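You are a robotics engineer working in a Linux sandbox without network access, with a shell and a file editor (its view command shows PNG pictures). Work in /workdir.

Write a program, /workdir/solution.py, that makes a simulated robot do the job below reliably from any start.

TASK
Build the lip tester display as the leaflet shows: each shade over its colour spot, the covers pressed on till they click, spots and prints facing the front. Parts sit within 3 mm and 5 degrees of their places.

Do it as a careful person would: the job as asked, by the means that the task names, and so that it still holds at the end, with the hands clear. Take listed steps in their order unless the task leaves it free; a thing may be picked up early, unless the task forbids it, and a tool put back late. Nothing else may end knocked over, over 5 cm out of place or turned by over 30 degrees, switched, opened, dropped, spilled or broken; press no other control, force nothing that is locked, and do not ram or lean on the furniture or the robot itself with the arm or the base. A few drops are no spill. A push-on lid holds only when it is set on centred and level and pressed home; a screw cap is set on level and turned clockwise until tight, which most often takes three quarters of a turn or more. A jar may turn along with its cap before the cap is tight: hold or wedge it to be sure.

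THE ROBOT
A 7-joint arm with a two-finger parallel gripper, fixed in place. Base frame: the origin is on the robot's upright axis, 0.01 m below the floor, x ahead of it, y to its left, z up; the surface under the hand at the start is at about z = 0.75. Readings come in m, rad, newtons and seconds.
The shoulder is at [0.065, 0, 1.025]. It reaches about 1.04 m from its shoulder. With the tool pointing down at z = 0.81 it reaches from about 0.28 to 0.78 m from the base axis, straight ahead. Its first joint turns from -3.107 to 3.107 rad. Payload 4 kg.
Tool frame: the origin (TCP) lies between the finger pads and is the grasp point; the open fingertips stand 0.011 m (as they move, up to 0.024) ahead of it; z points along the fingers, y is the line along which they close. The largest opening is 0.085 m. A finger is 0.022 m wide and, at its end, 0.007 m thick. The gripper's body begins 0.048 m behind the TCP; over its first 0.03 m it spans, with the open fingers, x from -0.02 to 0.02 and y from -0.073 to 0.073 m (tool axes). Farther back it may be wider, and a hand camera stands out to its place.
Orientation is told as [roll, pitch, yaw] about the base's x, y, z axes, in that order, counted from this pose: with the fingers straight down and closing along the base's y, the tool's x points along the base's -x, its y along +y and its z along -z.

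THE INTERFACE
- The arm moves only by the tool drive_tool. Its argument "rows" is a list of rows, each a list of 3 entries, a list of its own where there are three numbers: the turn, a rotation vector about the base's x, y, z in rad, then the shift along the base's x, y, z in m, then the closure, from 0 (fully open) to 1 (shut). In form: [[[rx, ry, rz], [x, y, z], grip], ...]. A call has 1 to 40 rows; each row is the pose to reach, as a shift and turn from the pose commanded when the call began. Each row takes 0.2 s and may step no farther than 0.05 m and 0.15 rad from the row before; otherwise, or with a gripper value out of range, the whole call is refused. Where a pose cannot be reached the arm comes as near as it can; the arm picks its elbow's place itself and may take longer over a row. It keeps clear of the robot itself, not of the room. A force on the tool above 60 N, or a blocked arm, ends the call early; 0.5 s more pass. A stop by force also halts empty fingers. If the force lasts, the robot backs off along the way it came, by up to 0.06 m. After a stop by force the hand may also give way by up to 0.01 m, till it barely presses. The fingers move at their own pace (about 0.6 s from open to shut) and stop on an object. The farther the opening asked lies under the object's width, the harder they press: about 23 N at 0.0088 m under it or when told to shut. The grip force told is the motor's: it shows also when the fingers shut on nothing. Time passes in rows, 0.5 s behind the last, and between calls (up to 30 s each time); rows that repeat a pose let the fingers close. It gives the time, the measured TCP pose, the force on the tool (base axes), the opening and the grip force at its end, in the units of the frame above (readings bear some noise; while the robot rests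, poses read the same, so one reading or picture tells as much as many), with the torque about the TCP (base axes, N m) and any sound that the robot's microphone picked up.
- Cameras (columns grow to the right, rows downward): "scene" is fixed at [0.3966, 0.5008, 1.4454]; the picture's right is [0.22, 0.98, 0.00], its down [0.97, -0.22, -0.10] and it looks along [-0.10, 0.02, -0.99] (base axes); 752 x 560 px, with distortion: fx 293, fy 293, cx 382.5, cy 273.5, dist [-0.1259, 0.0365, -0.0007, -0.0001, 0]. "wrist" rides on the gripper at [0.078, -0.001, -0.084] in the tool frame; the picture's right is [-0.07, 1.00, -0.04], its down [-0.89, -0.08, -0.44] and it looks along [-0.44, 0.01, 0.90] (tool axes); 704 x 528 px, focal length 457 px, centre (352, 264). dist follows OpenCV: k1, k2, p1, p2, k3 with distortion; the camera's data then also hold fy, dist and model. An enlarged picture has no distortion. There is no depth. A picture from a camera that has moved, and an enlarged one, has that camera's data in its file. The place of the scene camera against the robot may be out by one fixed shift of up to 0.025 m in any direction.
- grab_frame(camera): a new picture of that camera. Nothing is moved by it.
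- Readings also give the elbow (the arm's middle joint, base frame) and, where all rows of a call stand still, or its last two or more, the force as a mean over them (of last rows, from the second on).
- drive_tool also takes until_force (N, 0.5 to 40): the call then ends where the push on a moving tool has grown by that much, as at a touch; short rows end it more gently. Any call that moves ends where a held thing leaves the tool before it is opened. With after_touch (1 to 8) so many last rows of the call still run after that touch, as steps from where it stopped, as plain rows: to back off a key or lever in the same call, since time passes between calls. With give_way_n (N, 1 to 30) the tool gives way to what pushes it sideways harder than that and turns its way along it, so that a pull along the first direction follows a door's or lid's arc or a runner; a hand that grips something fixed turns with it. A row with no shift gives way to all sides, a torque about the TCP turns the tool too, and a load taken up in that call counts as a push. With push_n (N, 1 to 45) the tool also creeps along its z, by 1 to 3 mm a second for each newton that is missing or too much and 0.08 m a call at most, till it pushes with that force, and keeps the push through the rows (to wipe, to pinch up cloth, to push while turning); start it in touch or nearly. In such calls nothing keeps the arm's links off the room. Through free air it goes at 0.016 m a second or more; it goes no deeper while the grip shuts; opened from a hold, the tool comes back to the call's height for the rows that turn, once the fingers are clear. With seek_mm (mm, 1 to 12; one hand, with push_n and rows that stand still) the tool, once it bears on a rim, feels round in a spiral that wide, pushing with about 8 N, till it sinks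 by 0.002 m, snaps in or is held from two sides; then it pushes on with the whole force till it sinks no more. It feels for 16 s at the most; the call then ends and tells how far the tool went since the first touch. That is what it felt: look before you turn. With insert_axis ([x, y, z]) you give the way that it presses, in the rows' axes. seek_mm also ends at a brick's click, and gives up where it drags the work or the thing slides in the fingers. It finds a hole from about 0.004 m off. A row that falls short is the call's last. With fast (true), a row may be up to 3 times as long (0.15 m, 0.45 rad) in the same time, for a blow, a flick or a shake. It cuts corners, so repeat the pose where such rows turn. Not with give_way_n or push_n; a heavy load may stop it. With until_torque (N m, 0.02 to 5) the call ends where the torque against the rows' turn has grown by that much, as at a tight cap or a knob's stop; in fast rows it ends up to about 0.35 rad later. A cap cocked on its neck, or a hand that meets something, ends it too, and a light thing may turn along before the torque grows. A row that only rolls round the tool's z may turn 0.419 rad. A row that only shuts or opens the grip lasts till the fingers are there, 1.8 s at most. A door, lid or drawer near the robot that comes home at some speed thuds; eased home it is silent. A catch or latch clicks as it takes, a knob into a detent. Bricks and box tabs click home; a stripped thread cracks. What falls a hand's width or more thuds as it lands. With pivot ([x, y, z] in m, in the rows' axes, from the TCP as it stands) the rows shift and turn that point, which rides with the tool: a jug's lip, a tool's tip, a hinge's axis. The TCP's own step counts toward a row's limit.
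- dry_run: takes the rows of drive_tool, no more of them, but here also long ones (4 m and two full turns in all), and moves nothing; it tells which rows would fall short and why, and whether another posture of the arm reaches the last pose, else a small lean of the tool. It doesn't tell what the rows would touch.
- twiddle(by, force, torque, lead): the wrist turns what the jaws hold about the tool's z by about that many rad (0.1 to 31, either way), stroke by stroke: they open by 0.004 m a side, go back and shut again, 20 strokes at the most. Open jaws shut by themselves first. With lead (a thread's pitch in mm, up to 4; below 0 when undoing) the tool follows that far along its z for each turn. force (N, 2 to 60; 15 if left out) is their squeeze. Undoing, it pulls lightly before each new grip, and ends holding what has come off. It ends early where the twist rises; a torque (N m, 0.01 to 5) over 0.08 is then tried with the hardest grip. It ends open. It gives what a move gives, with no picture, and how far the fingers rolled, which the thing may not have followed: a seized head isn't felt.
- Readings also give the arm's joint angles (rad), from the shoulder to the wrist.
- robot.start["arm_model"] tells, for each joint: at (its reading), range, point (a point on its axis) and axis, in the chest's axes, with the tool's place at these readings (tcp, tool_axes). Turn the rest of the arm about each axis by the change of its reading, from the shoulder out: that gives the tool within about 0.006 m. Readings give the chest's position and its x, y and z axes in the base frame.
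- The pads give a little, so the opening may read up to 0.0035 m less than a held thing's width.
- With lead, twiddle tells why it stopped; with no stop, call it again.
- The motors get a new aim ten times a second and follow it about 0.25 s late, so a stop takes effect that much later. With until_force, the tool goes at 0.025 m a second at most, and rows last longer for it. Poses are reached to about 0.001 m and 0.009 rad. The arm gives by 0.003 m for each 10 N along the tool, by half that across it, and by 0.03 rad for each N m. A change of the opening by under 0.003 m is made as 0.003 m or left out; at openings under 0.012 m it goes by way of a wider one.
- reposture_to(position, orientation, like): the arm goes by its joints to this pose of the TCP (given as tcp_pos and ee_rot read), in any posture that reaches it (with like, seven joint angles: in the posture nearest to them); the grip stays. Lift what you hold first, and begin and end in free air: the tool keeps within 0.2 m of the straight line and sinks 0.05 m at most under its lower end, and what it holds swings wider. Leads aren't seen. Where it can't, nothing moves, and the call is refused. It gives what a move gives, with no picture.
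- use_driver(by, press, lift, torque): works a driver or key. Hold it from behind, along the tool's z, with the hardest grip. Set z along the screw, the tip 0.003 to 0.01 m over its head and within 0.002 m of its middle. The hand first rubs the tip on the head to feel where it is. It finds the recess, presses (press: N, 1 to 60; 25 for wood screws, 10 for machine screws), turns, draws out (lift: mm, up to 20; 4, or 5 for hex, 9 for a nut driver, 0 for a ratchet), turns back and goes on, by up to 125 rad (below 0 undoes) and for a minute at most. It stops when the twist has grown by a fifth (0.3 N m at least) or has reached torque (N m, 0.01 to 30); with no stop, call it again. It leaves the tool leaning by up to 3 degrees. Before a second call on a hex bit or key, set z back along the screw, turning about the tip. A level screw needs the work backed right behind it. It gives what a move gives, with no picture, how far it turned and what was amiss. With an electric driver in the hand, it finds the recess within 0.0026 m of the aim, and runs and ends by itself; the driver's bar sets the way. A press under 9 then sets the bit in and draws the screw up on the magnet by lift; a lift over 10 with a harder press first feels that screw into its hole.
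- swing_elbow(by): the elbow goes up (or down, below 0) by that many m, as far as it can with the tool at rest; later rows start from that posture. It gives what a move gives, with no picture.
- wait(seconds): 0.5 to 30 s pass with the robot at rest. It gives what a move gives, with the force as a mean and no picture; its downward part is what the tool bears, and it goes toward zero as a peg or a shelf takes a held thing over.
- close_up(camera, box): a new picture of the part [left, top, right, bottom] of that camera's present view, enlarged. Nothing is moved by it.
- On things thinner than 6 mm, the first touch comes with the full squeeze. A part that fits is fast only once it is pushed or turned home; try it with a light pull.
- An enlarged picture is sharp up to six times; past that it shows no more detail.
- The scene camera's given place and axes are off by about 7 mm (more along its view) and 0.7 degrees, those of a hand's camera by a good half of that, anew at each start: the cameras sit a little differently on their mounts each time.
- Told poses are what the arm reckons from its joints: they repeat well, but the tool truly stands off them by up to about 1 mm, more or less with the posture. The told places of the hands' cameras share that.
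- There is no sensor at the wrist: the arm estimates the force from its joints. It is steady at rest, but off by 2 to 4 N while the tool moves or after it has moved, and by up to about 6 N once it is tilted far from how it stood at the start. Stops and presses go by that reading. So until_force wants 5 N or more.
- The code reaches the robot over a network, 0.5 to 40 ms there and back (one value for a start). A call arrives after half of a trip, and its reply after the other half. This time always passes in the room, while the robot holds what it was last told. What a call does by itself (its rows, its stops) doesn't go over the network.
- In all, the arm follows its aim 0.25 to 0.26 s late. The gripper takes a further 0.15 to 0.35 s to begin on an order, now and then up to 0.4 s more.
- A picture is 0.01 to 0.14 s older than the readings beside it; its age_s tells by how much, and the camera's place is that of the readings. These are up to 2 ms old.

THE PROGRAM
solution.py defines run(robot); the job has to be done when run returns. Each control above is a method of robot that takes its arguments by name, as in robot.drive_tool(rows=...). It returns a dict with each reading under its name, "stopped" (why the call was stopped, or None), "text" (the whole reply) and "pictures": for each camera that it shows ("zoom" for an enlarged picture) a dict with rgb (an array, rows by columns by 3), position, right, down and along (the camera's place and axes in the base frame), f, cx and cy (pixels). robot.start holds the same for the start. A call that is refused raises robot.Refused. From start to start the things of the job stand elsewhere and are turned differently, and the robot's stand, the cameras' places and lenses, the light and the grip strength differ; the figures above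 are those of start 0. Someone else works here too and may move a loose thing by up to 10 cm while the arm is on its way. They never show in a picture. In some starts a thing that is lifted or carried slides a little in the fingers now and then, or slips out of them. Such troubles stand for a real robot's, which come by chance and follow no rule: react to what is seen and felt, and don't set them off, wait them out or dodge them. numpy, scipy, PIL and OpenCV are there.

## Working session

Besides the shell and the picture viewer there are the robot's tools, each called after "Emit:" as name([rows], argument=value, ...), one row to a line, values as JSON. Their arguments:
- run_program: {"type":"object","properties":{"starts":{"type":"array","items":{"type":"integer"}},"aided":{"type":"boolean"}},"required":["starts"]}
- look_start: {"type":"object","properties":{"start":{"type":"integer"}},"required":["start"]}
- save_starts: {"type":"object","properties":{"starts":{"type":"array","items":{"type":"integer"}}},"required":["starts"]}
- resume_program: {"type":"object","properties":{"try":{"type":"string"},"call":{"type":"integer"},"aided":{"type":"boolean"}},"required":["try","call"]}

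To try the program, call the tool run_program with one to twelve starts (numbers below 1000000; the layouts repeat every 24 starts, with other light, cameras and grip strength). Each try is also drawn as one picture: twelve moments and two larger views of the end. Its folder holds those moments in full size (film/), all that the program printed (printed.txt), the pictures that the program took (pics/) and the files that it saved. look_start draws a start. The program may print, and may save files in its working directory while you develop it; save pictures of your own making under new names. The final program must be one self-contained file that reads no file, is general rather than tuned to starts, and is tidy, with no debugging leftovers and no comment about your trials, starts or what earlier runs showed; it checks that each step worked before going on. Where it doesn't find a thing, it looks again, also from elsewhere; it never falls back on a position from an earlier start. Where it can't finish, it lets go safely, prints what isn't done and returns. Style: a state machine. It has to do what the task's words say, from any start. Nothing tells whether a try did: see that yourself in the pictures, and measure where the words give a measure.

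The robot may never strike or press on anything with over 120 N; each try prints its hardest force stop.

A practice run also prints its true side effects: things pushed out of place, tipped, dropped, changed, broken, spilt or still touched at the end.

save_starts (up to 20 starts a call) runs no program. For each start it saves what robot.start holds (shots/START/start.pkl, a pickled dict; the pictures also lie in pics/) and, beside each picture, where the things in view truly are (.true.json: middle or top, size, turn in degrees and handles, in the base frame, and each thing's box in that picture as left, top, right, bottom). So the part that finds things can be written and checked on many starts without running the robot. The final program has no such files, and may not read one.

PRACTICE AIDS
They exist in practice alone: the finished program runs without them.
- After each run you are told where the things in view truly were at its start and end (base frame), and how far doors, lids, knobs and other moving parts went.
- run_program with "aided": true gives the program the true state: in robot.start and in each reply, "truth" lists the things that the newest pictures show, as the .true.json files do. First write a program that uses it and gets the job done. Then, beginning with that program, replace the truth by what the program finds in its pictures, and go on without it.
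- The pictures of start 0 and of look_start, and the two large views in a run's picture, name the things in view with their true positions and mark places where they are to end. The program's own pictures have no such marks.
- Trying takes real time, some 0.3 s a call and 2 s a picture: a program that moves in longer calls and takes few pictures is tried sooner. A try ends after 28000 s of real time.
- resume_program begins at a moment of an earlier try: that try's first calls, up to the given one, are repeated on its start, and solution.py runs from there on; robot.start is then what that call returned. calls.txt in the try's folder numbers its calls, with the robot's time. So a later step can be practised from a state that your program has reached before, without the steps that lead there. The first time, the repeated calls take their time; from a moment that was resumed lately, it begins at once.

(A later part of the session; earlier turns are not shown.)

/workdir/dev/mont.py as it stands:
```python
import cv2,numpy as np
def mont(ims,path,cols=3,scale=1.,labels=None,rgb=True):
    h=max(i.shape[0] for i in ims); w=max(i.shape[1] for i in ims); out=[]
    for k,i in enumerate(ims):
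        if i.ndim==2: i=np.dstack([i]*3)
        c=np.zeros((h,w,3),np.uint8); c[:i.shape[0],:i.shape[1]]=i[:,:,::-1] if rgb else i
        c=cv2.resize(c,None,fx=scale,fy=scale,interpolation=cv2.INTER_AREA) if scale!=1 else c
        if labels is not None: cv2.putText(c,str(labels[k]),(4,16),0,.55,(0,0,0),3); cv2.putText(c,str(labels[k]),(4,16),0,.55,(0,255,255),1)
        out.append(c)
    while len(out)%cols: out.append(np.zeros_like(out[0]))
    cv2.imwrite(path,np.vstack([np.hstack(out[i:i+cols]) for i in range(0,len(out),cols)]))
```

Emit:
run_program(starts=[326,327,328,329,330,331])

```text
start 326: the program ran to its end; ended at 903 s after 536 calls; force stops 0; side effects: none; picture: runs/063_start326/film.png
truly, at the start (base frame, m): display base middle [0.262, 0.483, 0.755], turned -53.0 degrees; stepped side panel middle [0.097, 0.706, 0.792], turned -155.0 degrees; stepped side panel middle [0.062, 0.689, 0.792], turned 25.0 degrees; lipstick bar middle [-0.062, 0.532, 0.752], turned -48.0 degrees; gloss bar middle [0.032, 0.542, 0.752], turned -47.0 degrees; header card middle [0.131, 0.722, 0.849], turned 115.0 degrees; price strip middle [0.028, 0.673, 0.767], turned -65.0 degrees; matt lipstick middle [0.316, 0.192, 0.777], turned -143.0 degrees; matt lipstick middle [0.367, 0.554, 0.777], turned 121.0 degrees; matt lipstick middle [0.456, 0.539, 0.777], turned -68.0 degrees; matt lipstick middle [0.27, 0.665, 0.777], turned -2.0 degrees; sealed lip gloss middle [0.518, 0.353, 0.789], turned -174.0 degrees; sealed lip gloss middle [0.554, 0.332, 0.789], turned -98.0 degrees; sealed lip gloss middle [0.481, 0.375, 0.789], turned -102.0 degrees; sealed lip gloss middle [0.445, 0.397, 0.789], turned 124.0 degrees; wand cup middle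 [0.183, 0.361, 0.775], turned -162.0 degrees
truly, at the end (base frame, m): display base middle [0.262, 0.483, 0.755], turned -53.0 degrees; stepped side panel middle [0.327, 0.413, 0.795], turned -54.0 degrees; stepped side panel middle [0.213, 0.567, 0.795], turned -53.0 degrees; lipstick bar middle [0.25, 0.476, 0.796], turned -53.0 degrees; gloss bar middle [0.287, 0.503, 0.837], turned -53.0 degrees; header card middle [0.318, 0.524, 0.852], turned -53.0 degrees; price strip middle [0.188, 0.478, 0.77], turned -53.0 degrees; matt lipstick middle [0.214, 0.524, 0.826], turned -121.0 degrees; matt lipstick middle [0.238, 0.492, 0.826], turned 130.0 degrees; matt lipstick middle [0.262, 0.46, 0.826], turned -59.0 degrees; matt lipstick middle [0.286, 0.428, 0.826], turned -11.0 degrees; sealed lip gloss middle [0.251, 0.551, 0.874], turned -134.0 degrees; sealed lip gloss middle [0.275, 0.519, 0.874], turned -47.0 degrees; sealed lip gloss middle [0.299, 0.487, 0.874], turned -40.0 degrees; sealed lip gloss middle [0.323, 0.455, 0.874], turned 153.0 degrees; wand cup middle [0.255, 0.4, 0.783], turned -35.0 degrees
choose: the shades are hard to tell
choose: the shades are hard to tell
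The display is built.

start 327: the program ran to its end; ended at 1087 s after 646 calls; force stops 0; side effects: none; picture: runs/063_start327/film.png
truly, at the start (base frame, m): display base middle [0.503, 0.274, 0.758], turned 93.0 degrees; stepped side panel middle [0.391, 0.533, 0.795], turned -169.0 degrees; stepped side panel middle [0.352, 0.525, 0.795], turned 11.0 degrees; lipstick bar middle [0.213, 0.325, 0.755], turned -50.0 degrees; gloss bar middle [0.25, 0.398, 0.755], turned -53.0 degrees; header card middle [0.428, 0.54, 0.852], turned 101.0 degrees; price strip middle [0.315, 0.519, 0.77], turned -79.0 degrees; matt lipstick middle [0.733, 0.031, 0.78], turned -17.0 degrees; matt lipstick middle [0.687, 0.205, 0.78], turned 43.0 degrees; matt lipstick middle [0.484, -0.105, 0.78], turned 38.0 degrees; matt lipstick middle [0.409, -0.029, 0.78], turned 116.0 degrees; sealed lip gloss middle [0.662, 0.1, 0.792], turned -115.0 degrees; sealed lip gloss middle [0.693, 0.02, 0.792], turned 25.0 degrees; sealed lip gloss middle [0.678, 0.06, 0.792], turned 45.0 degrees; sealed lip gloss middle [0.647, 0.14, 0.792], turned 166.0 degrees; wand cup middle [0.392, 0.117, 0.778], turned -5.0 degrees
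truly, at the end (base frame, m): display base middle [0.503, 0.275, 0.758], turned 92.0 degrees; stepped side panel middle [0.497, 0.178, 0.799], turned 92.0 degrees; stepped side panel middle [0.489, 0.371, 0.799], turned 92.0 degrees; lipstick bar middle [0.517, 0.276, 0.8], turned 92.0 degrees; gloss bar middle [0.471, 0.273, 0.84], turned 93.0 degrees; header card middle [0.435, 0.272, 0.856], turned 92.0 degrees; price strip middle [0.566, 0.237, 0.773], turned 92.0 degrees; matt lipstick middle [0.52, 0.215, 0.83], turned -7.0 degrees; matt lipstick middle [0.518, 0.255, 0.83], turned 45.0 degrees; matt lipstick middle [0.517, 0.297, 0.83], turned 26.0 degrees; matt lipstick middle [0.516, 0.338, 0.83], turned 133.0 degrees; sealed lip gloss middle [0.474, 0.213, 0.878], turned -81.0 degrees; sealed lip gloss middle [0.472, 0.253, 0.878], turned 73.0 degrees; sealed lip gloss middle [0.471, 0.294, 0.878], turned 110.0 degrees; sealed lip gloss middle [0.468, 0.334, 0.878], turned -149.0 degrees; wand cup middle [0.557, 0.341, 0.786], turned -20.0 degrees
pick: the lipstick bar slipped out of the fingers
choose: the spots cannot be seen
carry: the cover slipped out of the fingers
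pick: the fingers met something on their way to the cover
pick: the fingers met something on their way to the cover
pick: the fingers met something on their way to the cover
pick: the fingers met something on their way to the cover
The display is built.

start 328: the program ran to its end; ended at 1015 s after 583 calls; force stops 0; side effects: none; picture: runs/063_start328/film.png
truly, at the start (base frame, m): display base middle [0.247, 0.454, 0.759], turned 36.0 degrees; stepped side panel middle [0.182, 0.746, 0.794], turned -138.0 degrees; stepped side panel middle [0.155, 0.722, 0.794], turned -138.0 degrees; lipstick bar middle [-0.022, 0.489, 0.757], turned -45.0 degrees; gloss bar middle [0.029, 0.651, 0.757], turned -37.0 degrees; header card middle [0.208, 0.769, 0.847], turned 132.0 degrees; price strip middle [0.129, 0.699, 0.771], turned -48.0 degrees; matt lipstick middle [0.59, 0.338, 0.78], turned 46.0 degrees; matt lipstick middle [0.613, 0.409, 0.78], turned -85.0 degrees; matt lipstick middle [0.407, 0.579, 0.78], turned -19.0 degrees; matt lipstick middle [0.296, 0.235, 0.78], turned -119.0 degrees; sealed lip gloss middle [0.515, 0.291, 0.791], turned -22.0 degrees; sealed lip gloss middle [0.445, 0.387, 0.791], turned 73.0 degrees; sealed lip gloss middle [0.492, 0.323, 0.791], turned 160.0 degrees; sealed lip gloss middle [0.469, 0.355, 0.791], turned -48.0 degrees; wand cup middle [0.22, 0.236, 0.778], turned -46.0 degrees
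truly, at the end (base frame, m): display base middle [0.247, 0.454, 0.759], turned 36.0 degrees; stepped side panel middle [0.17, 0.41, 0.797], turned 36.0 degrees; stepped side panel middle [0.314, 0.515, 0.797], turned 36.0 degrees; lipstick bar middle [0.255, 0.444, 0.798], turned 37.0 degrees; gloss bar middle [0.229, 0.479, 0.835], turned 36.0 degrees; header card middle [0.211, 0.503, 0.85], turned 36.0 degrees; price strip middle [0.251, 0.385, 0.774], turned 36.0 degrees; matt lipstick middle [0.211, 0.411, 0.826], turned 113.0 degrees; matt lipstick middle [0.24, 0.433, 0.826], turned -21.0 degrees; matt lipstick middle [0.271, 0.456, 0.826], turned 17.0 degrees; matt lipstick middle [0.301, 0.478, 0.826], turned -53.0 degrees; sealed lip gloss middle [0.184, 0.445, 0.87], turned 12.0 degrees; sealed lip gloss middle [0.214, 0.468, 0.87], turned 95.0 degrees; sealed lip gloss middle [0.245, 0.489, 0.87], turned 148.0 degrees; sealed lip gloss middle [0.275, 0.512, 0.87], turned -61.0 degrees; wand cup middle [0.325, 0.447, 0.785], turned -152.0 degrees
pick: the cover is not between the fingers
The display is built.

start 329: the program ran to its end; ended at 882 s after 522 calls; force stops 0; side effects: none; picture: runs/063_start329/film.png
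truly, at the start (base frame, m): display base middle [0.294, 0.554, 0.746], turned -129.0 degrees; stepped side panel middle [0.148, 0.727, 0.781], turned -154.0 degrees; stepped side panel middle [0.115, 0.711, 0.781], turned 26.0 degrees; lipstick bar middle [0.078, 0.462, 0.743], turned 130.0 degrees; gloss bar middle [0.033, 0.606, 0.743], turned -40.0 degrees; header card middle [0.179, 0.743, 0.833], turned 116.0 degrees; price strip middle [0.083, 0.696, 0.757], turned -64.0 degrees; matt lipstick middle [0.215, 0.412, 0.766], turned -161.0 degrees; matt lipstick middle [0.305, 0.354, 0.766], turned -76.0 degrees; matt lipstick middle [0.565, 0.468, 0.766], turned -19.0 degrees; matt lipstick middle [0.306, 0.299, 0.766], turned 45.0 degrees; sealed lip gloss middle [0.577, 0.343, 0.778], turned -10.0 degrees; sealed lip gloss middle [0.526, 0.404, 0.778], turned -45.0 degrees; sealed lip gloss middle [0.501, 0.434, 0.778], turned 177.0 degrees; sealed lip gloss middle [0.552, 0.373, 0.778], turned -162.0 degrees; wand cup middle [0.386, 0.218, 0.764], turned -17.0 degrees
truly, at the end (base frame, m): display base middle [0.294, 0.554, 0.746], turned -129.0 degrees; stepped side panel middle [0.358, 0.618, 0.784], turned -129.0 degrees; stepped side panel middle [0.245, 0.479, 0.784], turned -129.0 degrees; lipstick bar middle [0.283, 0.564, 0.784], turned -129.0 degrees; gloss bar middle [0.318, 0.536, 0.822], turned -129.0 degrees; header card middle [0.343, 0.515, 0.836], turned -129.0 degrees; price strip middle [0.273, 0.619, 0.76], turned -129.0 degrees; matt lipstick middle [0.319, 0.608, 0.812], turned -97.0 degrees; matt lipstick middle [0.295, 0.579, 0.812], turned -145.0 degrees; matt lipstick middle [0.272, 0.549, 0.812], turned -73.0 degrees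; matt lipstick middle [0.248, 0.52, 0.812], turned 166.0 degrees; sealed lip gloss middle [0.354, 0.58, 0.857], turned 54.0 degrees; sealed lip gloss middle [0.33, 0.55, 0.857], turned 21.0 degrees; sealed lip gloss middle [0.306, 0.521, 0.857], turned -167.0 degrees; sealed lip gloss middle [0.283, 0.492, 0.857], turned -126.0 degrees; wand cup middle [0.217, 0.542, 0.772], turned 97.0 degrees
The display is built.

start 330: the program ran to its end; ended at 1029 s after 607 calls; force stops 0; side effects: none; picture: runs/063_start330/film.png
truly, at the start (base frame, m): display base middle [0.463, 0.315, 0.762], turned -73.0 degrees; stepped side panel middle [0.384, 0.571, 0.798], turned -166.0 degrees; stepped side panel middle [0.347, 0.562, 0.798], turned 14.0 degrees; lipstick bar middle [0.116, 0.459, 0.759], turned 126.0 degrees; gloss bar middle [0.242, 0.442, 0.759], turned -53.0 degrees; header card middle [0.42, 0.58, 0.853], turned 104.0 degrees; price strip middle [0.312, 0.553, 0.773], turned -76.0 degrees; matt lipstick middle [0.361, 0.194, 0.783], turned 43.0 degrees; matt lipstick middle [0.226, 0.334, 0.783], turned 46.0 degrees; matt lipstick middle [0.624, 0.33, 0.783], turned -54.0 degrees; matt lipstick middle [0.619, 0.417, 0.783], turned -172.0 degrees; sealed lip gloss middle [0.641, 0.187, 0.795], turned -126.0 degrees; sealed lip gloss middle [0.658, 0.148, 0.795], turned -149.0 degrees; sealed lip gloss middle [0.674, 0.11, 0.795], turned 80.0 degrees; sealed lip gloss middle [0.69, 0.072, 0.795], turned -155.0 degrees; wand cup middle [0.392, 0.148, 0.781], turned -135.0 degrees
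truly, at the end (base frame, m): display base middle [0.463, 0.315, 0.762], turned -73.0 degrees; stepped side panel middle [0.499, 0.229, 0.801], turned -73.0 degrees; stepped side panel middle [0.446, 0.409, 0.801], turned -73.0 degrees; lipstick bar middle [0.449, 0.312, 0.802], turned -73.0 degrees; gloss bar middle [0.493, 0.325, 0.842], turned -73.0 degrees; header card middle [0.526, 0.334, 0.856], turned -73.0 degrees; price strip middle [0.393, 0.337, 0.776], turned -73.0 degrees; matt lipstick middle [0.432, 0.369, 0.831], turned 8.0 degrees; matt lipstick middle [0.444, 0.331, 0.831], turned -11.0 degrees; matt lipstick middle [0.455, 0.293, 0.831], turned -37.0 degrees; matt lipstick middle [0.467, 0.255, 0.831], turned -155.0 degrees; sealed lip gloss middle [0.477, 0.381, 0.878], turned -65.0 degrees; sealed lip gloss middle [0.488, 0.343, 0.878], turned -72.0 degrees; sealed lip gloss middle [0.5, 0.306, 0.878], turned 156.0 degrees; sealed lip gloss middle [0.511, 0.268, 0.878], turned -93.0 degrees; wand cup middle [0.428, 0.241, 0.789], turned 167.0 degrees
check: the header card does not sit in its place
The display is built.

start 331: the program ran to its end; ended at 1490 s after 883 calls; force stops 0; side effects: none; picture: runs/063_start331/film.png
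truly, at the start (base frame, m): display base middle [0.523, 0.542, 0.745], turned 114.0 degrees; stepped side panel middle [0.415, 0.78, 0.779], turned -123.0 degrees; stepped side panel middle [0.395, 0.75, 0.779], turned 57.0 degrees; lipstick bar middle [0.254, 0.56, 0.742], turned -39.0 degrees; gloss bar middle [0.309, 0.678, 0.742], turned -49.0 degrees; header card middle [0.434, 0.809, 0.832], turned 147.0 degrees; price strip middle [0.376, 0.721, 0.756], turned -33.0 degrees; matt lipstick middle [0.34, 0.434, 0.765], turned 15.0 degrees; matt lipstick middle [0.459, 0.201, 0.765], turned 147.0 degrees; matt lipstick middle [0.544, 0.189, 0.765], turned 29.0 degrees; matt lipstick middle [0.403, 0.318, 0.765], turned -159.0 degrees; sealed lip gloss middle [0.652, 0.393, 0.777], turned -96.0 degrees; sealed lip gloss middle [0.692, 0.325, 0.777], turned -172.0 degrees; sealed lip gloss middle [0.672, 0.359, 0.777], turned -174.0 degrees; sealed lip gloss middle [0.711, 0.291, 0.777], turned 0.0 degrees; wand cup middle [0.388, 0.41, 0.763], turned 60.0 degrees
truly, at the end (base frame, m): display base middle [0.488, 0.52, 0.745], turned 114.0 degrees; stepped side panel middle [0.516, 0.435, 0.782], turned 114.0 degrees; stepped side panel middle [0.444, 0.598, 0.782], turned 114.0 degrees; lipstick bar middle [0.501, 0.527, 0.783], turned 114.0 degrees; gloss bar middle [0.462, 0.508, 0.821], turned 114.0 degrees; header card middle [0.431, 0.495, 0.835], turned 114.0 degrees; price strip middle [0.556, 0.509, 0.759], turned 114.0 degrees; matt lipstick middle [0.525, 0.475, 0.811], turned -51.0 degrees; matt lipstick middle [0.51, 0.509, 0.811], turned 171.0 degrees; matt lipstick middle [0.494, 0.544, 0.811], turned 55.0 degrees; matt lipstick middle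 [0.479, 0.578, 0.811], turned -146.0 degrees; sealed lip gloss middle [0.485, 0.457, 0.855], turned -50.0 degrees; sealed lip gloss middle [0.469, 0.492, 0.855], turned -118.0 degrees; sealed lip gloss middle [0.454, 0.526, 0.855], turned -167.0 degrees; sealed lip gloss middle [0.439, 0.56, 0.855], turned 67.0 degrees; wand cup middle [0.512, 0.594, 0.77], turned 34.0 degrees
choose: the shades are hard to tell
choose: the shades are hard to tell
carry: the cover slipped out of the fingers
pick: the cover slipped out of the fingers
carry: the wand cup slipped out of the fingers
pick: the header card slipped out of the fingers
check: the header card does not sit in its place
The display is built.
```

```bash
cd /workdir/dev && cat meas.py; tail -3 ends.txt; cat pics.py; ls ../runs/063_start331 ../runs/063_start331/film
```

```text
"""measures pasted end truths (mm): base x y z yaw, then 2 panels, 2 bars, header, strip, 4 lipsticks, 4 glosses, cup"""
import sys
from sol import *
for l in sys.stdin:
    if not l.strip(): continue
    v=np.array(l.split(),float); name,b,P=int(v[0]),v[1:5],v[5:].reshape(-1,3)*MM
    def errs(k):
        base=Part(BASE,pose(b[:3]*MM-Z*.012*k,turn(Z*np.radians(b[3]))),k); s=leaflet(base)
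        C=np.array([x.filled.centre for x in s[0]+s[1]+s[2]+s[8]+s[7]+s[3]+s[4]+s[6]])
        if np.linalg.norm(C[0]-P[0])>.05: C[[0,1]]=C[[1,0]]
        return np.linalg.norm(C-P,axis=1)*1e3
    k=min(np.arange(.9,1.1,.001),key=lambda k:(errs(k)**2).sum()); e=errs(k)
    print(name,'scale %.3f max %.1f mm'%(k,e.max()),e.round(1))
323 326 475 754 -36 415 424 797 249 544 797 317 463 798 346 504 841 368 532 857 253 447 770 264 502 830 299 476 830 334 451 830 369 426 830 293 541 881 329 516 881 364 491 881 397 466 881 345 388 784
324 377 405 742 73 338 314 784 396 502 784 391 401 785 345 415 827 310 424 842 425 347 758 372 341 816 385 382 816 398 421 816 410 460 816 327 356 865 339 395 865 352 435 865 364 475 865 451 450 771
325 520 384 753 39 439 331 794 591 452 794 531 372 795 502 409 835 478 437 851 528 310 768 484 334 825 516 360 825 547 385 825 579 410 825 454 371 873 486 397 873 518 422 873 550 447 873 605 379 781
"""python3 dev/pics.py run:call[,call..] run:call.. [cols= scale=] -> /tmp/p.png ; picture at or before each call"""
import sys,glob,cv2,json
from mont import mont
def picture_files(run):
    d=glob.glob(f'/workdir/runs/{run}')[0]
    calls=[int(l.split()[0]) for l in open(d+'/calls.txt') if l.split()[0].isdigit() and l.split()[-1] in('grab_frame','close_up')]
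    files=sorted([f for f in glob.glob(d+'/pics/*.png') if '/000_' not in f],key=lambda f:int(f.split('/')[-1].split('_')[0]))
    return dict(zip(calls,files))
def picture(run,n):
    P=picture_files(run); f=P[max(c for c in P if c<=n)]
    p=json.load(open(f[:-3]+'json')); p['rgb']=cv2.imread(f)[:,:,::-1].copy(); return p
if __name__=='__main__':
    opt=dict(a.split('=') for a in sys.argv[1:] if '=' in a); ims=[];L=[]
    for a in sys.argv[1:]:
        if '=' in a: continue
        run,cs=a.split(':')
        for c in cs.split(','): ims.append(picture(run,int(c))['rgb']); L.append(run[-2:]+':'+c)
    mont(ims,'/tmp/p.png',int(opt.get('cols',3)),float(opt.get('scale',.55)),L)
../runs/063_start331:
calls.txt
film
film.png
pics
printed.txt
solution.py

../runs/063_start331/film:
00_0s.png
01_39s.png
02_104s.png
03_153s.png
04_239s.png
05_338s.png
06_521s.png
07_713s.png
08_942s.png
09_1112s.png
10_1301s.png
11_1490s.png
```

```bash
cd /workdir/dev && cat > /tmp/n.txt <<'E'
326 262 483 755 -53 327 413 795 213 567 795 250 476 796 287 503 837 318 524 852 188 478 770 214 524 826 238 492 826 262 460 826 286 428 826 251 551 874 275 519 874 299 487 874 323 455 874 255 400 783
327 503 275 758 92 497 178 799 489 371 799 517 276 800 471 273 840 435 272 856 566 237 773 520 215 830 518 255 830 517 297 830 516 338 830 474 213 878 472 253 878 471 294 878 468 334 878 557 341 786
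328 247 454 759 36 170 410 797 314 515 797 255 444 798 229 479 835 211 503 850 251 385 774 211 411 826 240 433 826 271 456 826 301 478 826 184 445 870 214 468 870 245 489 870 275 512 870 325 447 785
329 294 554 746 -129 358 618 784 245 479 784 283 564 784 318 536 822 343 515 836 273 619 760 319 608 812 295 579 812 272 549 812 248 520 812 354 580 857 330 550 857 306 521 857 283 492 857 217 542 772
330 463 315 762 -73 499 229 801 446 409 801 449 312 802 493 325 842 526 334 856 393 337 776 432 369 831 444 331 831 455 293 831 467 255 831 477 381 878 488 343 878 500 306 878 511 268 878 428 241 789
331 488 520 745 114 516 435 782 444 598 782 501 527 783 462 508 821 431 495 835 556 509 759 525 475 811 510 509 811 494 544 811 479 578 811 485 457 855 469 492 855 454 526 855 439 560 855 512 594 770
E
cat /tmp/n.txt >> ends.txt; python3 meas.py < /tmp/n.txt; python3 pics.py 063_start326:9999 063_start327:9999 063_start328:9999 063_start329:9999 063_start330:9999 063_start331:9999 cols=3 scale=0.85
```

```text
326 scale 1.009 max 2.5 mm [0.9 1.5 2.1 1.  2.  0.2 1.8 2.  2.2 2.5 0.6 0.8 1.1 1.5 0.5]
327 scale 1.019 max 1.4 mm [1.1 1.  1.4 1.  0.7 1.2 0.7 1.  1.2 1.4 1.  0.6 0.8 1.3 0.9]
328 scale 0.943 max 2.5 mm [1.6 1.  1.5 1.2 2.4 1.  2.3 1.6 2.5 2.2 0.3 1.1 0.2 0.8 0.6]
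329 scale 0.942 max 1.6 mm [0.9 0.9 1.3 1.2 0.8 0.8 1.3 1.5 1.2 1.2 1.6 1.1 0.9 1.6 0.8]
330 scale 0.986 max 2.2 mm [1.1 1.8 1.4 1.  0.7 2.2 1.9 1.8 1.3 1.3 1.6 1.1 1.7 1.1 1.1]
331 scale 0.936 max 1.6 mm [0.4 0.9 1.4 1.  0.6 0.3 1.5 1.6 1.4 1.4 1.2 1.2 1.1 1.1 0.9]
```

View /tmp/p.png

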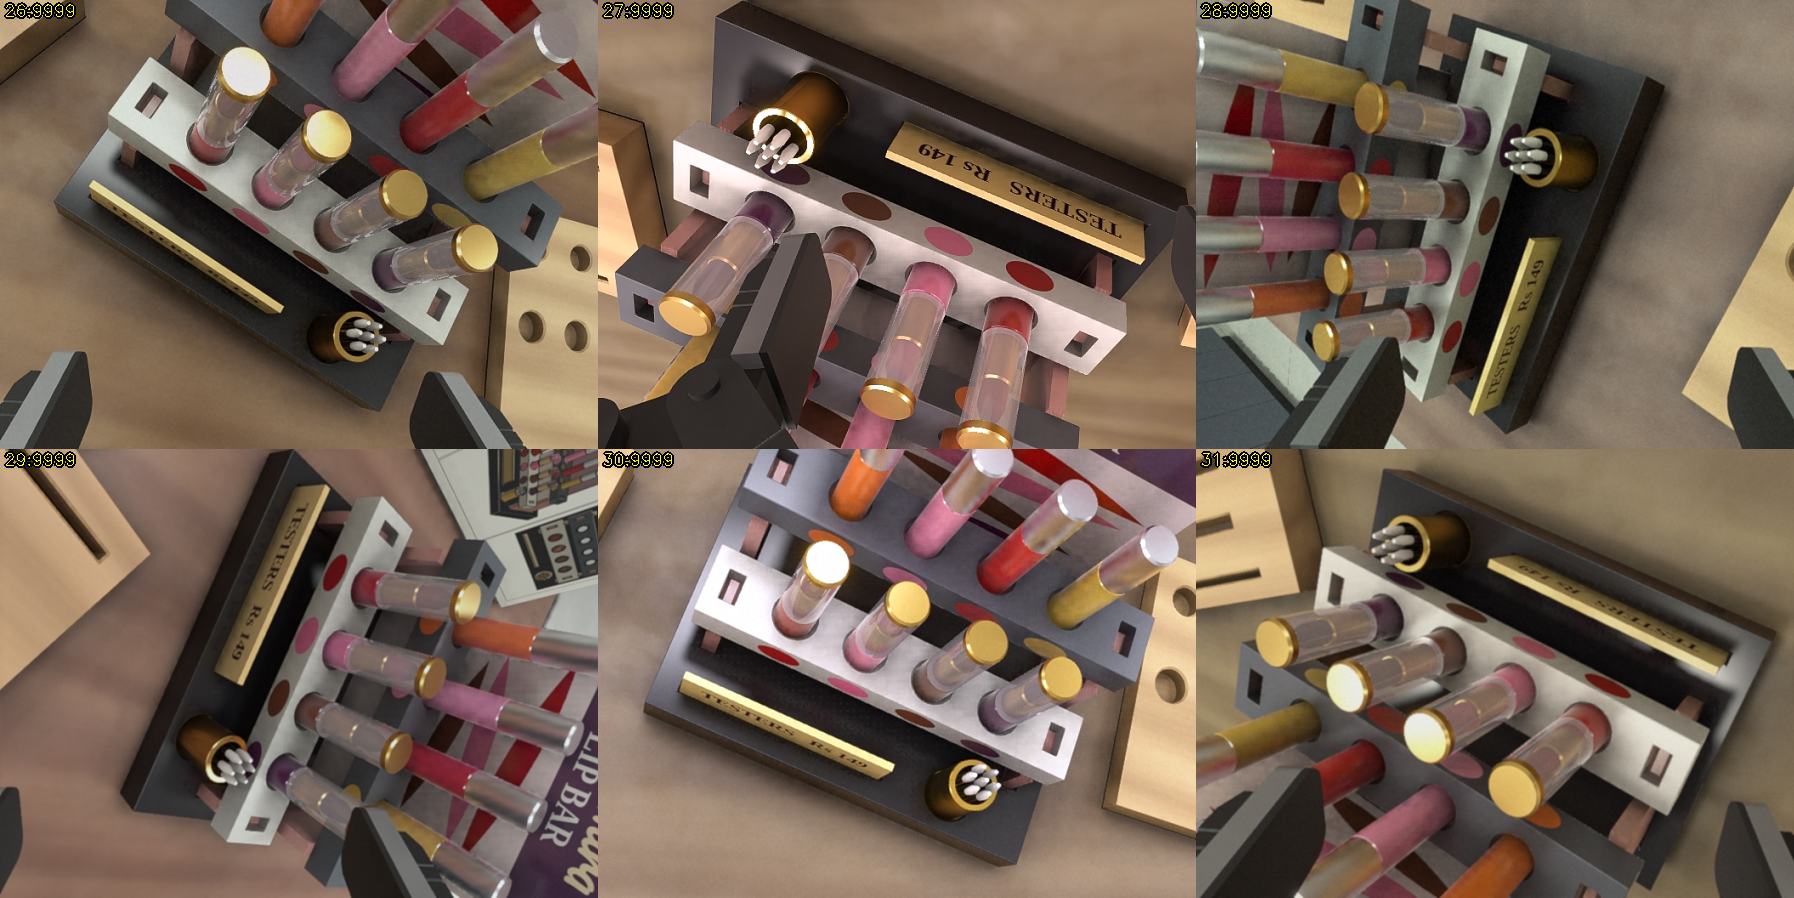

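Emit:
run_program(starts=[332,333,334,335,336,337])

```text
start 332: the program ran to its end; ended at 932 s after 560 calls; force stops 0; side effects: none; picture: runs/064_start332/film.png
truly, at the start (base frame, m): display base middle [0.539, 0.187, 0.748], turned -147.0 degrees; stepped side panel middle [0.587, 0.443, 0.784], turned 155.0 degrees; stepped side panel middle [0.552, 0.459, 0.784], turned -25.0 degrees; lipstick bar middle [0.314, 0.421, 0.745], turned 105.0 degrees; gloss bar middle [0.399, 0.465, 0.745], turned -85.0 degrees; header card middle [0.62, 0.428, 0.838], turned 65.0 degrees; price strip middle [0.52, 0.474, 0.759], turned -115.0 degrees; matt lipstick middle [0.437, 0.038, 0.769], turned -59.0 degrees; matt lipstick middle [0.74, 0.181, 0.769], turned -167.0 degrees; matt lipstick middle [0.403, 0.139, 0.769], turned -123.0 degrees; matt lipstick middle [0.365, 0.195, 0.769], turned 75.0 degrees; sealed lip gloss middle [0.679, -0.021, 0.781], turned 2.0 degrees; sealed lip gloss middle [0.673, 0.019, 0.781], turned -65.0 degrees; sealed lip gloss middle [0.691, -0.102, 0.781], turned -155.0 degrees; sealed lip gloss middle [0.685, -0.062, 0.781], turned 180.0 degrees; wand cup middle [0.452, -0.161, 0.767], turned 109.0 degrees
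truly, at the end (base frame, m): display base middle [0.539, 0.187, 0.748], turned -147.0 degrees; stepped side panel middle [0.467, 0.129, 0.787], turned -147.0 degrees; stepped side panel middle [0.622, 0.23, 0.787], turned -147.0 degrees; lipstick bar middle [0.531, 0.2, 0.788], turned -147.0 degrees; gloss bar middle [0.557, 0.162, 0.827], turned -147.0 degrees; header card middle [0.574, 0.133, 0.841], turned -147.0 degrees; price strip middle [0.539, 0.259, 0.762], turned -147.0 degrees; matt lipstick middle [0.581, 0.232, 0.816], turned -106.0 degrees; matt lipstick middle [0.548, 0.21, 0.816], turned 150.0 degrees; matt lipstick middle [0.515, 0.189, 0.816], turned 129.0 degrees; matt lipstick middle [0.482, 0.168, 0.816], turned -46.0 degrees; sealed lip gloss middle [0.606, 0.194, 0.863], turned 61.0 degrees; sealed lip gloss middle [0.574, 0.172, 0.863], turned -48.0 degrees; sealed lip gloss middle [0.541, 0.152, 0.863], turned -105.0 degrees; sealed lip gloss middle [0.508, 0.131, 0.863], turned -161.0 degrees; wand cup middle [0.459, 0.2, 0.775], turned -107.0 degrees
The display is built.

start 333: the program ran to its end; ended at 842 s after 530 calls; force stops 0; side effects: none; picture: runs/064_start333/film.png
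truly, at the start (base frame, m): display base middle [0.315, 0.522, 0.754], turned 55.0 degrees; stepped side panel middle [0.138, 0.695, 0.791], turned -101.0 degrees; stepped side panel middle [0.13, 0.656, 0.791], turned 79.0 degrees; lipstick bar middle [-0.072, 0.493, 0.751], turned 165.0 degrees; gloss bar middle [0.061, 0.513, 0.751], turned -27.0 degrees; header card middle [0.145, 0.732, 0.848], turned 169.0 degrees; price strip middle [0.123, 0.62, 0.766], turned -11.0 degrees; matt lipstick middle [0.447, 0.117, 0.775], turned 29.0 degrees; matt lipstick middle [0.389, 0.199, 0.775], turned -91.0 degrees; matt lipstick middle [0.641, 0.363, 0.775], turned 140.0 degrees; matt lipstick middle [0.275, 0.369, 0.775], turned 67.0 degrees; sealed lip gloss middle [0.507, 0.488, 0.788], turned -95.0 degrees; sealed lip gloss middle [0.588, 0.463, 0.788], turned 111.0 degrees; sealed lip gloss middle [0.467, 0.501, 0.788], turned 124.0 degrees; sealed lip gloss middle [0.548, 0.475, 0.788], turned -34.0 degrees; wand cup middle [0.306, 0.271, 0.773], turned 30.0 degrees
truly, at the end (base frame, m): display base middle [0.315, 0.522, 0.754], turned 55.0 degrees; stepped side panel middle [0.252, 0.45, 0.794], turned 55.0 degrees; stepped side panel middle [0.361, 0.608, 0.794], turned 55.0 degrees; lipstick bar middle [0.327, 0.515, 0.795], turned 55.0 degrees; gloss bar middle [0.289, 0.541, 0.836], turned 55.0 degrees; header card middle [0.259, 0.561, 0.851], turned 55.0 degrees; price strip middle [0.343, 0.453, 0.769], turned 55.0 degrees; matt lipstick middle [0.292, 0.466, 0.825], turned 128.0 degrees; matt lipstick middle [0.315, 0.499, 0.825], turned -52.0 degrees; matt lipstick middle [0.338, 0.533, 0.825], turned -136.0 degrees; matt lipstick middle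 [0.361, 0.566, 0.825], turned 144.0 degrees; sealed lip gloss middle [0.255, 0.492, 0.873], turned -69.0 degrees; sealed lip gloss middle [0.278, 0.525, 0.873], turned 136.0 degrees; sealed lip gloss middle [0.301, 0.559, 0.873], turned 162.0 degrees; sealed lip gloss middle [0.324, 0.591, 0.873], turned 6.0 degrees; wand cup middle [0.396, 0.543, 0.781], turned -47.0 degrees
The display is built.

start 334: the program ran to its end; ended at 839 s after 511 calls; force stops 0; side effects: none; picture: runs/064_start334/film.png
truly, at the start (base frame, m): display base middle [0.486, 0.337, 0.744], turned -50.0 degrees; stepped side panel middle [0.42, 0.596, 0.78], turned -148.0 degrees; stepped side panel middle [0.389, 0.576, 0.78], turned -148.0 degrees; lipstick bar middle [0.332, 0.333, 0.741], turned 120.0 degrees; gloss bar middle [0.206, 0.374, 0.741], turned -56.0 degrees; header card middle [0.451, 0.615, 0.833], turned 122.0 degrees; price strip middle [0.358, 0.558, 0.756], turned -58.0 degrees; matt lipstick middle [0.619, 0.232, 0.765], turned 95.0 degrees; matt lipstick middle [0.636, 0.402, 0.765], turned -110.0 degrees; matt lipstick middle [0.641, 0.343, 0.765], turned 79.0 degrees; matt lipstick middle [0.564, 0.201, 0.765], turned -156.0 degrees; sealed lip gloss middle [0.686, 0.111, 0.777], turned -172.0 degrees; sealed lip gloss middle [0.666, 0.145, 0.777], turned -150.0 degrees; sealed lip gloss middle [0.707, 0.076, 0.777], turned -73.0 degrees; sealed lip gloss middle [0.645, 0.179, 0.777], turned -157.0 degrees; wand cup middle [0.284, 0.263, 0.763], turned -94.0 degrees
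truly, at the end (base frame, m): display base middle [0.486, 0.337, 0.744], turned -50.0 degrees; stepped side panel middle [0.436, 0.413, 0.783], turned -50.0 degrees; stepped side panel middle [0.553, 0.274, 0.783], turned -50.0 degrees; lipstick bar middle [0.476, 0.328, 0.784], turned -50.0 degrees; gloss bar middle [0.511, 0.357, 0.822], turned -50.0 degrees; header card middle [0.535, 0.378, 0.836], turned -50.0 degrees; price strip middle [0.417, 0.329, 0.759], turned -50.0 degrees; matt lipstick middle [0.439, 0.372, 0.812], turned 149.0 degrees; matt lipstick middle [0.464, 0.344, 0.812], turned -56.0 degrees; matt lipstick middle [0.489, 0.313, 0.812], turned 59.0 degrees; matt lipstick middle [0.514, 0.285, 0.812], turned -155.0 degrees; sealed lip gloss middle [0.474, 0.401, 0.857], turned -116.0 degrees; sealed lip gloss middle [0.498, 0.371, 0.857], turned -80.0 degrees; sealed lip gloss middle [0.523, 0.342, 0.857], turned -92.0 degrees; sealed lip gloss middle [0.548, 0.313, 0.857], turned -102.0 degrees; wand cup middle [0.484, 0.258, 0.771], turned -35.0 degrees
The display is built.

start 335: the program ran to its end; ended at 875 s after 522 calls; force stops 0; side effects: none; picture: runs/064_start335/film.png
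truly, at the start (base frame, m): display base middle [0.495, 0.431, 0.762], turned 80.0 degrees; stepped side panel middle [0.281, 0.59, 0.802], turned -149.0 degrees; stepped side panel middle [0.246, 0.569, 0.802], turned -149.0 degrees; lipstick bar middle [0.361, 0.746, 0.759], turned 112.0 degrees; gloss bar middle [0.151, 0.459, 0.759], turned -46.0 degrees; header card middle [0.315, 0.61, 0.861], turned 121.0 degrees; price strip middle [0.212, 0.549, 0.775], turned -59.0 degrees; matt lipstick middle [0.832, 0.311, 0.785], turned -158.0 degrees; matt lipstick middle [0.318, 0.342, 0.785], turned 151.0 degrees; matt lipstick middle [0.405, 0.23, 0.785], turned 135.0 degrees; matt lipstick middle [0.698, 0.341, 0.785], turned 9.0 degrees; sealed lip gloss middle [0.682, 0.248, 0.799], turned 101.0 degrees; sealed lip gloss middle [0.608, 0.298, 0.799], turned 64.0 degrees; sealed lip gloss middle [0.645, 0.273, 0.799], turned 89.0 degrees; sealed lip gloss middle [0.719, 0.223, 0.799], turned 153.0 degrees; wand cup middle [0.433, 0.18, 0.783], turned -119.0 degrees
truly, at the end (base frame, m): display base middle [0.495, 0.431, 0.762], turned 80.0 degrees; stepped side panel middle [0.467, 0.334, 0.805], turned 80.0 degrees; stepped side panel middle [0.503, 0.532, 0.805], turned 80.0 degrees; lipstick bar middle [0.512, 0.429, 0.806], turned 80.0 degrees; gloss bar middle [0.463, 0.438, 0.849], turned 80.0 degrees; header card middle [0.426, 0.444, 0.864], turned 80.0 degrees; price strip middle [0.551, 0.378, 0.778], turned 80.0 degrees; matt lipstick middle [0.5, 0.366, 0.837], turned -34.0 degrees; matt lipstick middle [0.508, 0.407, 0.837], turned 65.0 degrees; matt lipstick middle [0.515, 0.45, 0.837], turned 23.0 degrees; matt lipstick middle [0.523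, 0.492, 0.837], turned -30.0 degrees; sealed lip gloss middle [0.451, 0.375, 0.888], turned 135.0 degrees; sealed lip gloss middle [0.459, 0.417, 0.888], turned 83.0 degrees; sealed lip gloss middle [0.466, 0.459, 0.888], turned 120.0 degrees; sealed lip gloss middle [0.474, 0.501, 0.888], turned -173.0 degrees; wand cup middle [0.564, 0.486, 0.792], turned -147.0 degrees
The display is built.

start 336: the program ran to its end; ended at 907 s after 542 calls; force stops 0; side effects: none; picture: runs/064_start336/film.png
truly, at the start (base frame, m): display base middle [0.51, 0.435, 0.762], turned 121.0 degrees; stepped side panel middle [0.403, 0.659, 0.801], turned -145.0 degrees; stepped side panel middle [0.37, 0.635, 0.801], turned -145.0 degrees; lipstick bar middle [0.259, 0.578, 0.759], turned 128.0 degrees; gloss bar middle [0.134, 0.546, 0.759], turned 124.0 degrees; header card middle [0.435, 0.681, 0.86], turned 125.0 degrees; price strip middle [0.338, 0.613, 0.775], turned -55.0 degrees; matt lipstick middle [0.822, 0.253, 0.785], turned 54.0 degrees; matt lipstick middle [0.704, 0.302, 0.785], turned -123.0 degrees; matt lipstick middle [0.61, 0.481, 0.785], turned -76.0 degrees; matt lipstick middle [0.656, 0.404, 0.785], turned -149.0 degrees; sealed lip gloss middle [0.608, 0.249, 0.798], turned -54.0 degrees; sealed lip gloss middle [0.639, 0.218, 0.798], turned -14.0 degrees; sealed lip gloss middle [0.671, 0.187, 0.798], turned -74.0 degrees; sealed lip gloss middle [0.577, 0.28, 0.798], turned -83.0 degrees; wand cup middle [0.414, 0.336, 0.783], turned 60.0 degrees
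truly, at the end (base frame, m): display base middle [0.51, 0.436, 0.762], turned 121.0 degrees; stepped side panel middle [0.552, 0.345, 0.804], turned 121.0 degrees; stepped side panel middle [0.451, 0.517, 0.804], turned 121.0 degrees; lipstick bar middle [0.523, 0.444, 0.805], turned 121.0 degrees; gloss bar middle [0.482, 0.419, 0.847], turned 121.0 degrees; header card middle [0.45, 0.4, 0.863], turned 121.0 degrees; price strip middle [0.586, 0.432, 0.778], turned 121.0 degrees; matt lipstick middle [0.555, 0.39, 0.836], turned 70.0 degrees; matt lipstick middle [0.533, 0.426, 0.836], turned -92.0 degrees; matt lipstick middle [0.512, 0.463, 0.836], turned 56.0 degrees; matt lipstick middle [0.491, 0.498, 0.836], turned -161.0 degrees; sealed lip gloss middle [0.513, 0.365, 0.886], turned -1.0 degrees; sealed lip gloss middle [0.492, 0.401, 0.886], turned 46.0 degrees; sealed lip gloss middle [0.471, 0.437, 0.886], turned -14.0 degrees; sealed lip gloss middle [0.449, 0.473, 0.886], turned -55.0 degrees; wand cup middle [0.526, 0.521, 0.791], turned -13.0 degrees
carry: the lipstick bar slipped out of the fingers
The display is built.

start 337: the program ran to its end; ended at 1108 s after 623 calls; force stops 0; side effects: none; picture: runs/064_start337/film.png
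truly, at the start (base frame, m): display base middle [0.465, 0.456, 0.756], turned -151.0 degrees; stepped side panel middle [0.37, 0.717, 0.796], turned -148.0 degrees; stepped side panel middle [0.335, 0.695, 0.796], turned -148.0 degrees; lipstick bar middle [0.233, 0.605, 0.753], turned 138.0 degrees; gloss bar middle [0.196, 0.526, 0.753], turned 127.0 degrees; header card middle [0.404, 0.738, 0.856], turned 122.0 degrees; price strip middle [0.301, 0.674, 0.769], turned -58.0 degrees; matt lipstick middle [0.398, 0.261, 0.779], turned 104.0 degrees; matt lipstick middle [0.718, 0.3, 0.779], turned 4.0 degrees; matt lipstick middle [0.507, 0.134, 0.779], turned -166.0 degrees; matt lipstick middle [0.643, 0.388, 0.779], turned 64.0 degrees; sealed lip gloss middle [0.66, 0.213, 0.793], turned -116.0 degrees; sealed lip gloss middle [0.636, 0.251, 0.793], turned 167.0 degrees; sealed lip gloss middle [0.684, 0.175, 0.793], turned 35.0 degrees; sealed lip gloss middle [0.611, 0.289, 0.793], turned 109.0 degrees; wand cup middle [0.46, 0.125, 0.777], turned -81.0 degrees
truly, at the end (base frame, m): display base middle [0.465, 0.456, 0.756], turned -151.0 degrees; stepped side panel middle [0.381, 0.398, 0.799], turned -151.0 degrees; stepped side panel middle [0.56, 0.498, 0.799], turned -151.0 degrees; lipstick bar middle [0.458, 0.472, 0.8], turned -151.0 degrees; gloss bar middle [0.482, 0.428, 0.844], turned -151.0 degrees; header card middle [0.501, 0.392, 0.86], turned -151.0 degrees; price strip middle [0.47, 0.535, 0.772], turned -151.0 degrees; matt lipstick middle [0.513, 0.503, 0.832], turned 176.0 degrees; matt lipstick middle [0.476, 0.483, 0.832], turned -56.0 degrees; matt lipstick middle [0.439, 0.462, 0.832], turned 149.0 degrees; matt lipstick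 middle [0.402, 0.44, 0.832], turned 5.0 degrees; sealed lip gloss middle [0.538, 0.459, 0.883], turned -105.0 degrees; sealed lip gloss middle [0.501, 0.439, 0.883], turned -179.0 degrees; sealed lip gloss middle [0.463, 0.418, 0.883], turned 64.0 degrees; sealed lip gloss middle [0.426, 0.397, 0.883], turned 120.0 degrees; wand cup middle [0.377, 0.476, 0.786], turned 28.0 degrees
approach: the cover is not where it was
The display is built.
```

```bash
cd /workdir/dev && cat > /tmp/n.txt <<'E'
332 539 187 748 -147 467 129 787 622 230 787 531 200 788 557 162 827 574 133 841 539 259 762 581 232 816 548 210 816 515 189 816 482 168 816 606 194 863 574 172 863 541 152 863 508 131 863 459 200 775
333 315 522 754 55 252 450 794 361 608 794 327 515 795 289 541 836 259 561 851 343 453 769 292 466 825 315 499 825 338 533 825 361 566 825 255 492 873 278 525 873 301 559 873 324 591 873 396 543 781
334 486 337 744 -50 436 413 783 553 274 783 476 328 784 511 357 822 535 378 836 417 329 759 439 372 812 464 344 812 489 313 812 514 285 812 474 401 857 498 371 857 523 342 857 548 313 857 484 258 771
335 495 431 762 80 467 334 805 503 532 805 512 429 806 463 438 849 426 444 864 551 378 778 500 366 837 508 407 837 515 450 837 523 492 837 451 375 888 459 417 888 466 459 888 474 501 888 564 486 792
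336 510 436 762 121 552 345 804 451 517 804 523 444 805 482 419 847 450 400 863 586 432 778 555 390 836 533 426 836 512 463 836 491 498 836 513 365 886 492 401 886 471 437 886 449 473 886 526 521 791
337 465 456 756 -151 381 398 799 560 498 799 458 472 800 482 428 844 501 392 860 470 535 772 513 503 832 476 483 832 439 462 832 402 440 832 538 459 883 501 439 883 463 418 883 426 397 883 377 476 786
E
cat /tmp/n.txt >> ends.txt; python3 meas.py < /tmp/n.txt; python3 pics.py 064_start332:9999 064_start333:9999 064_start334:9999 064_start335:9999 064_start336:9999 064_start337:9999 cols=3 scale=0.85
```

```text
332 scale 0.974 max 2.1 mm [0.8 0.9 0.8 1.5 1.  0.8 1.5 0.9 0.8 0.9 1.6 2.  2.1 2.1 1. ]
333 scale 1.010 max 3.3 mm [0.9 1.8 1.8 0.8 0.6 0.4 2.4 2.4 3.3 3.3 1.6 1.5 2.3 1.2 1.8]
334 scale 0.961 max 2.5 mm [1.7 1.6 1.2 1.9 0.6 1.3 1.1 2.1 1.7 2.5 1.9 1.2 1.5 1.9 0.9]
335 scale 1.066 max 1.7 mm [1.3 1.4 1.5 1.7 1.5 1.2 0.9 1.  1.  1.4 1.3 1.5 1.3 1.6 0.7]
336 scale 1.050 max 1.7 mm [0.7 1.7 0.5 0.4 0.4 1.6 1.  1.3 1.1 0.1 1.2 0.6 0.4 0.4 0.6]
337 scale 1.078 max 2.4 mm [1.2 1.8 2.  1.9 1.4 0.6 1.7 2.4 2.4 1.9 1.3 2.3 2.2 2.3 1. ]
```

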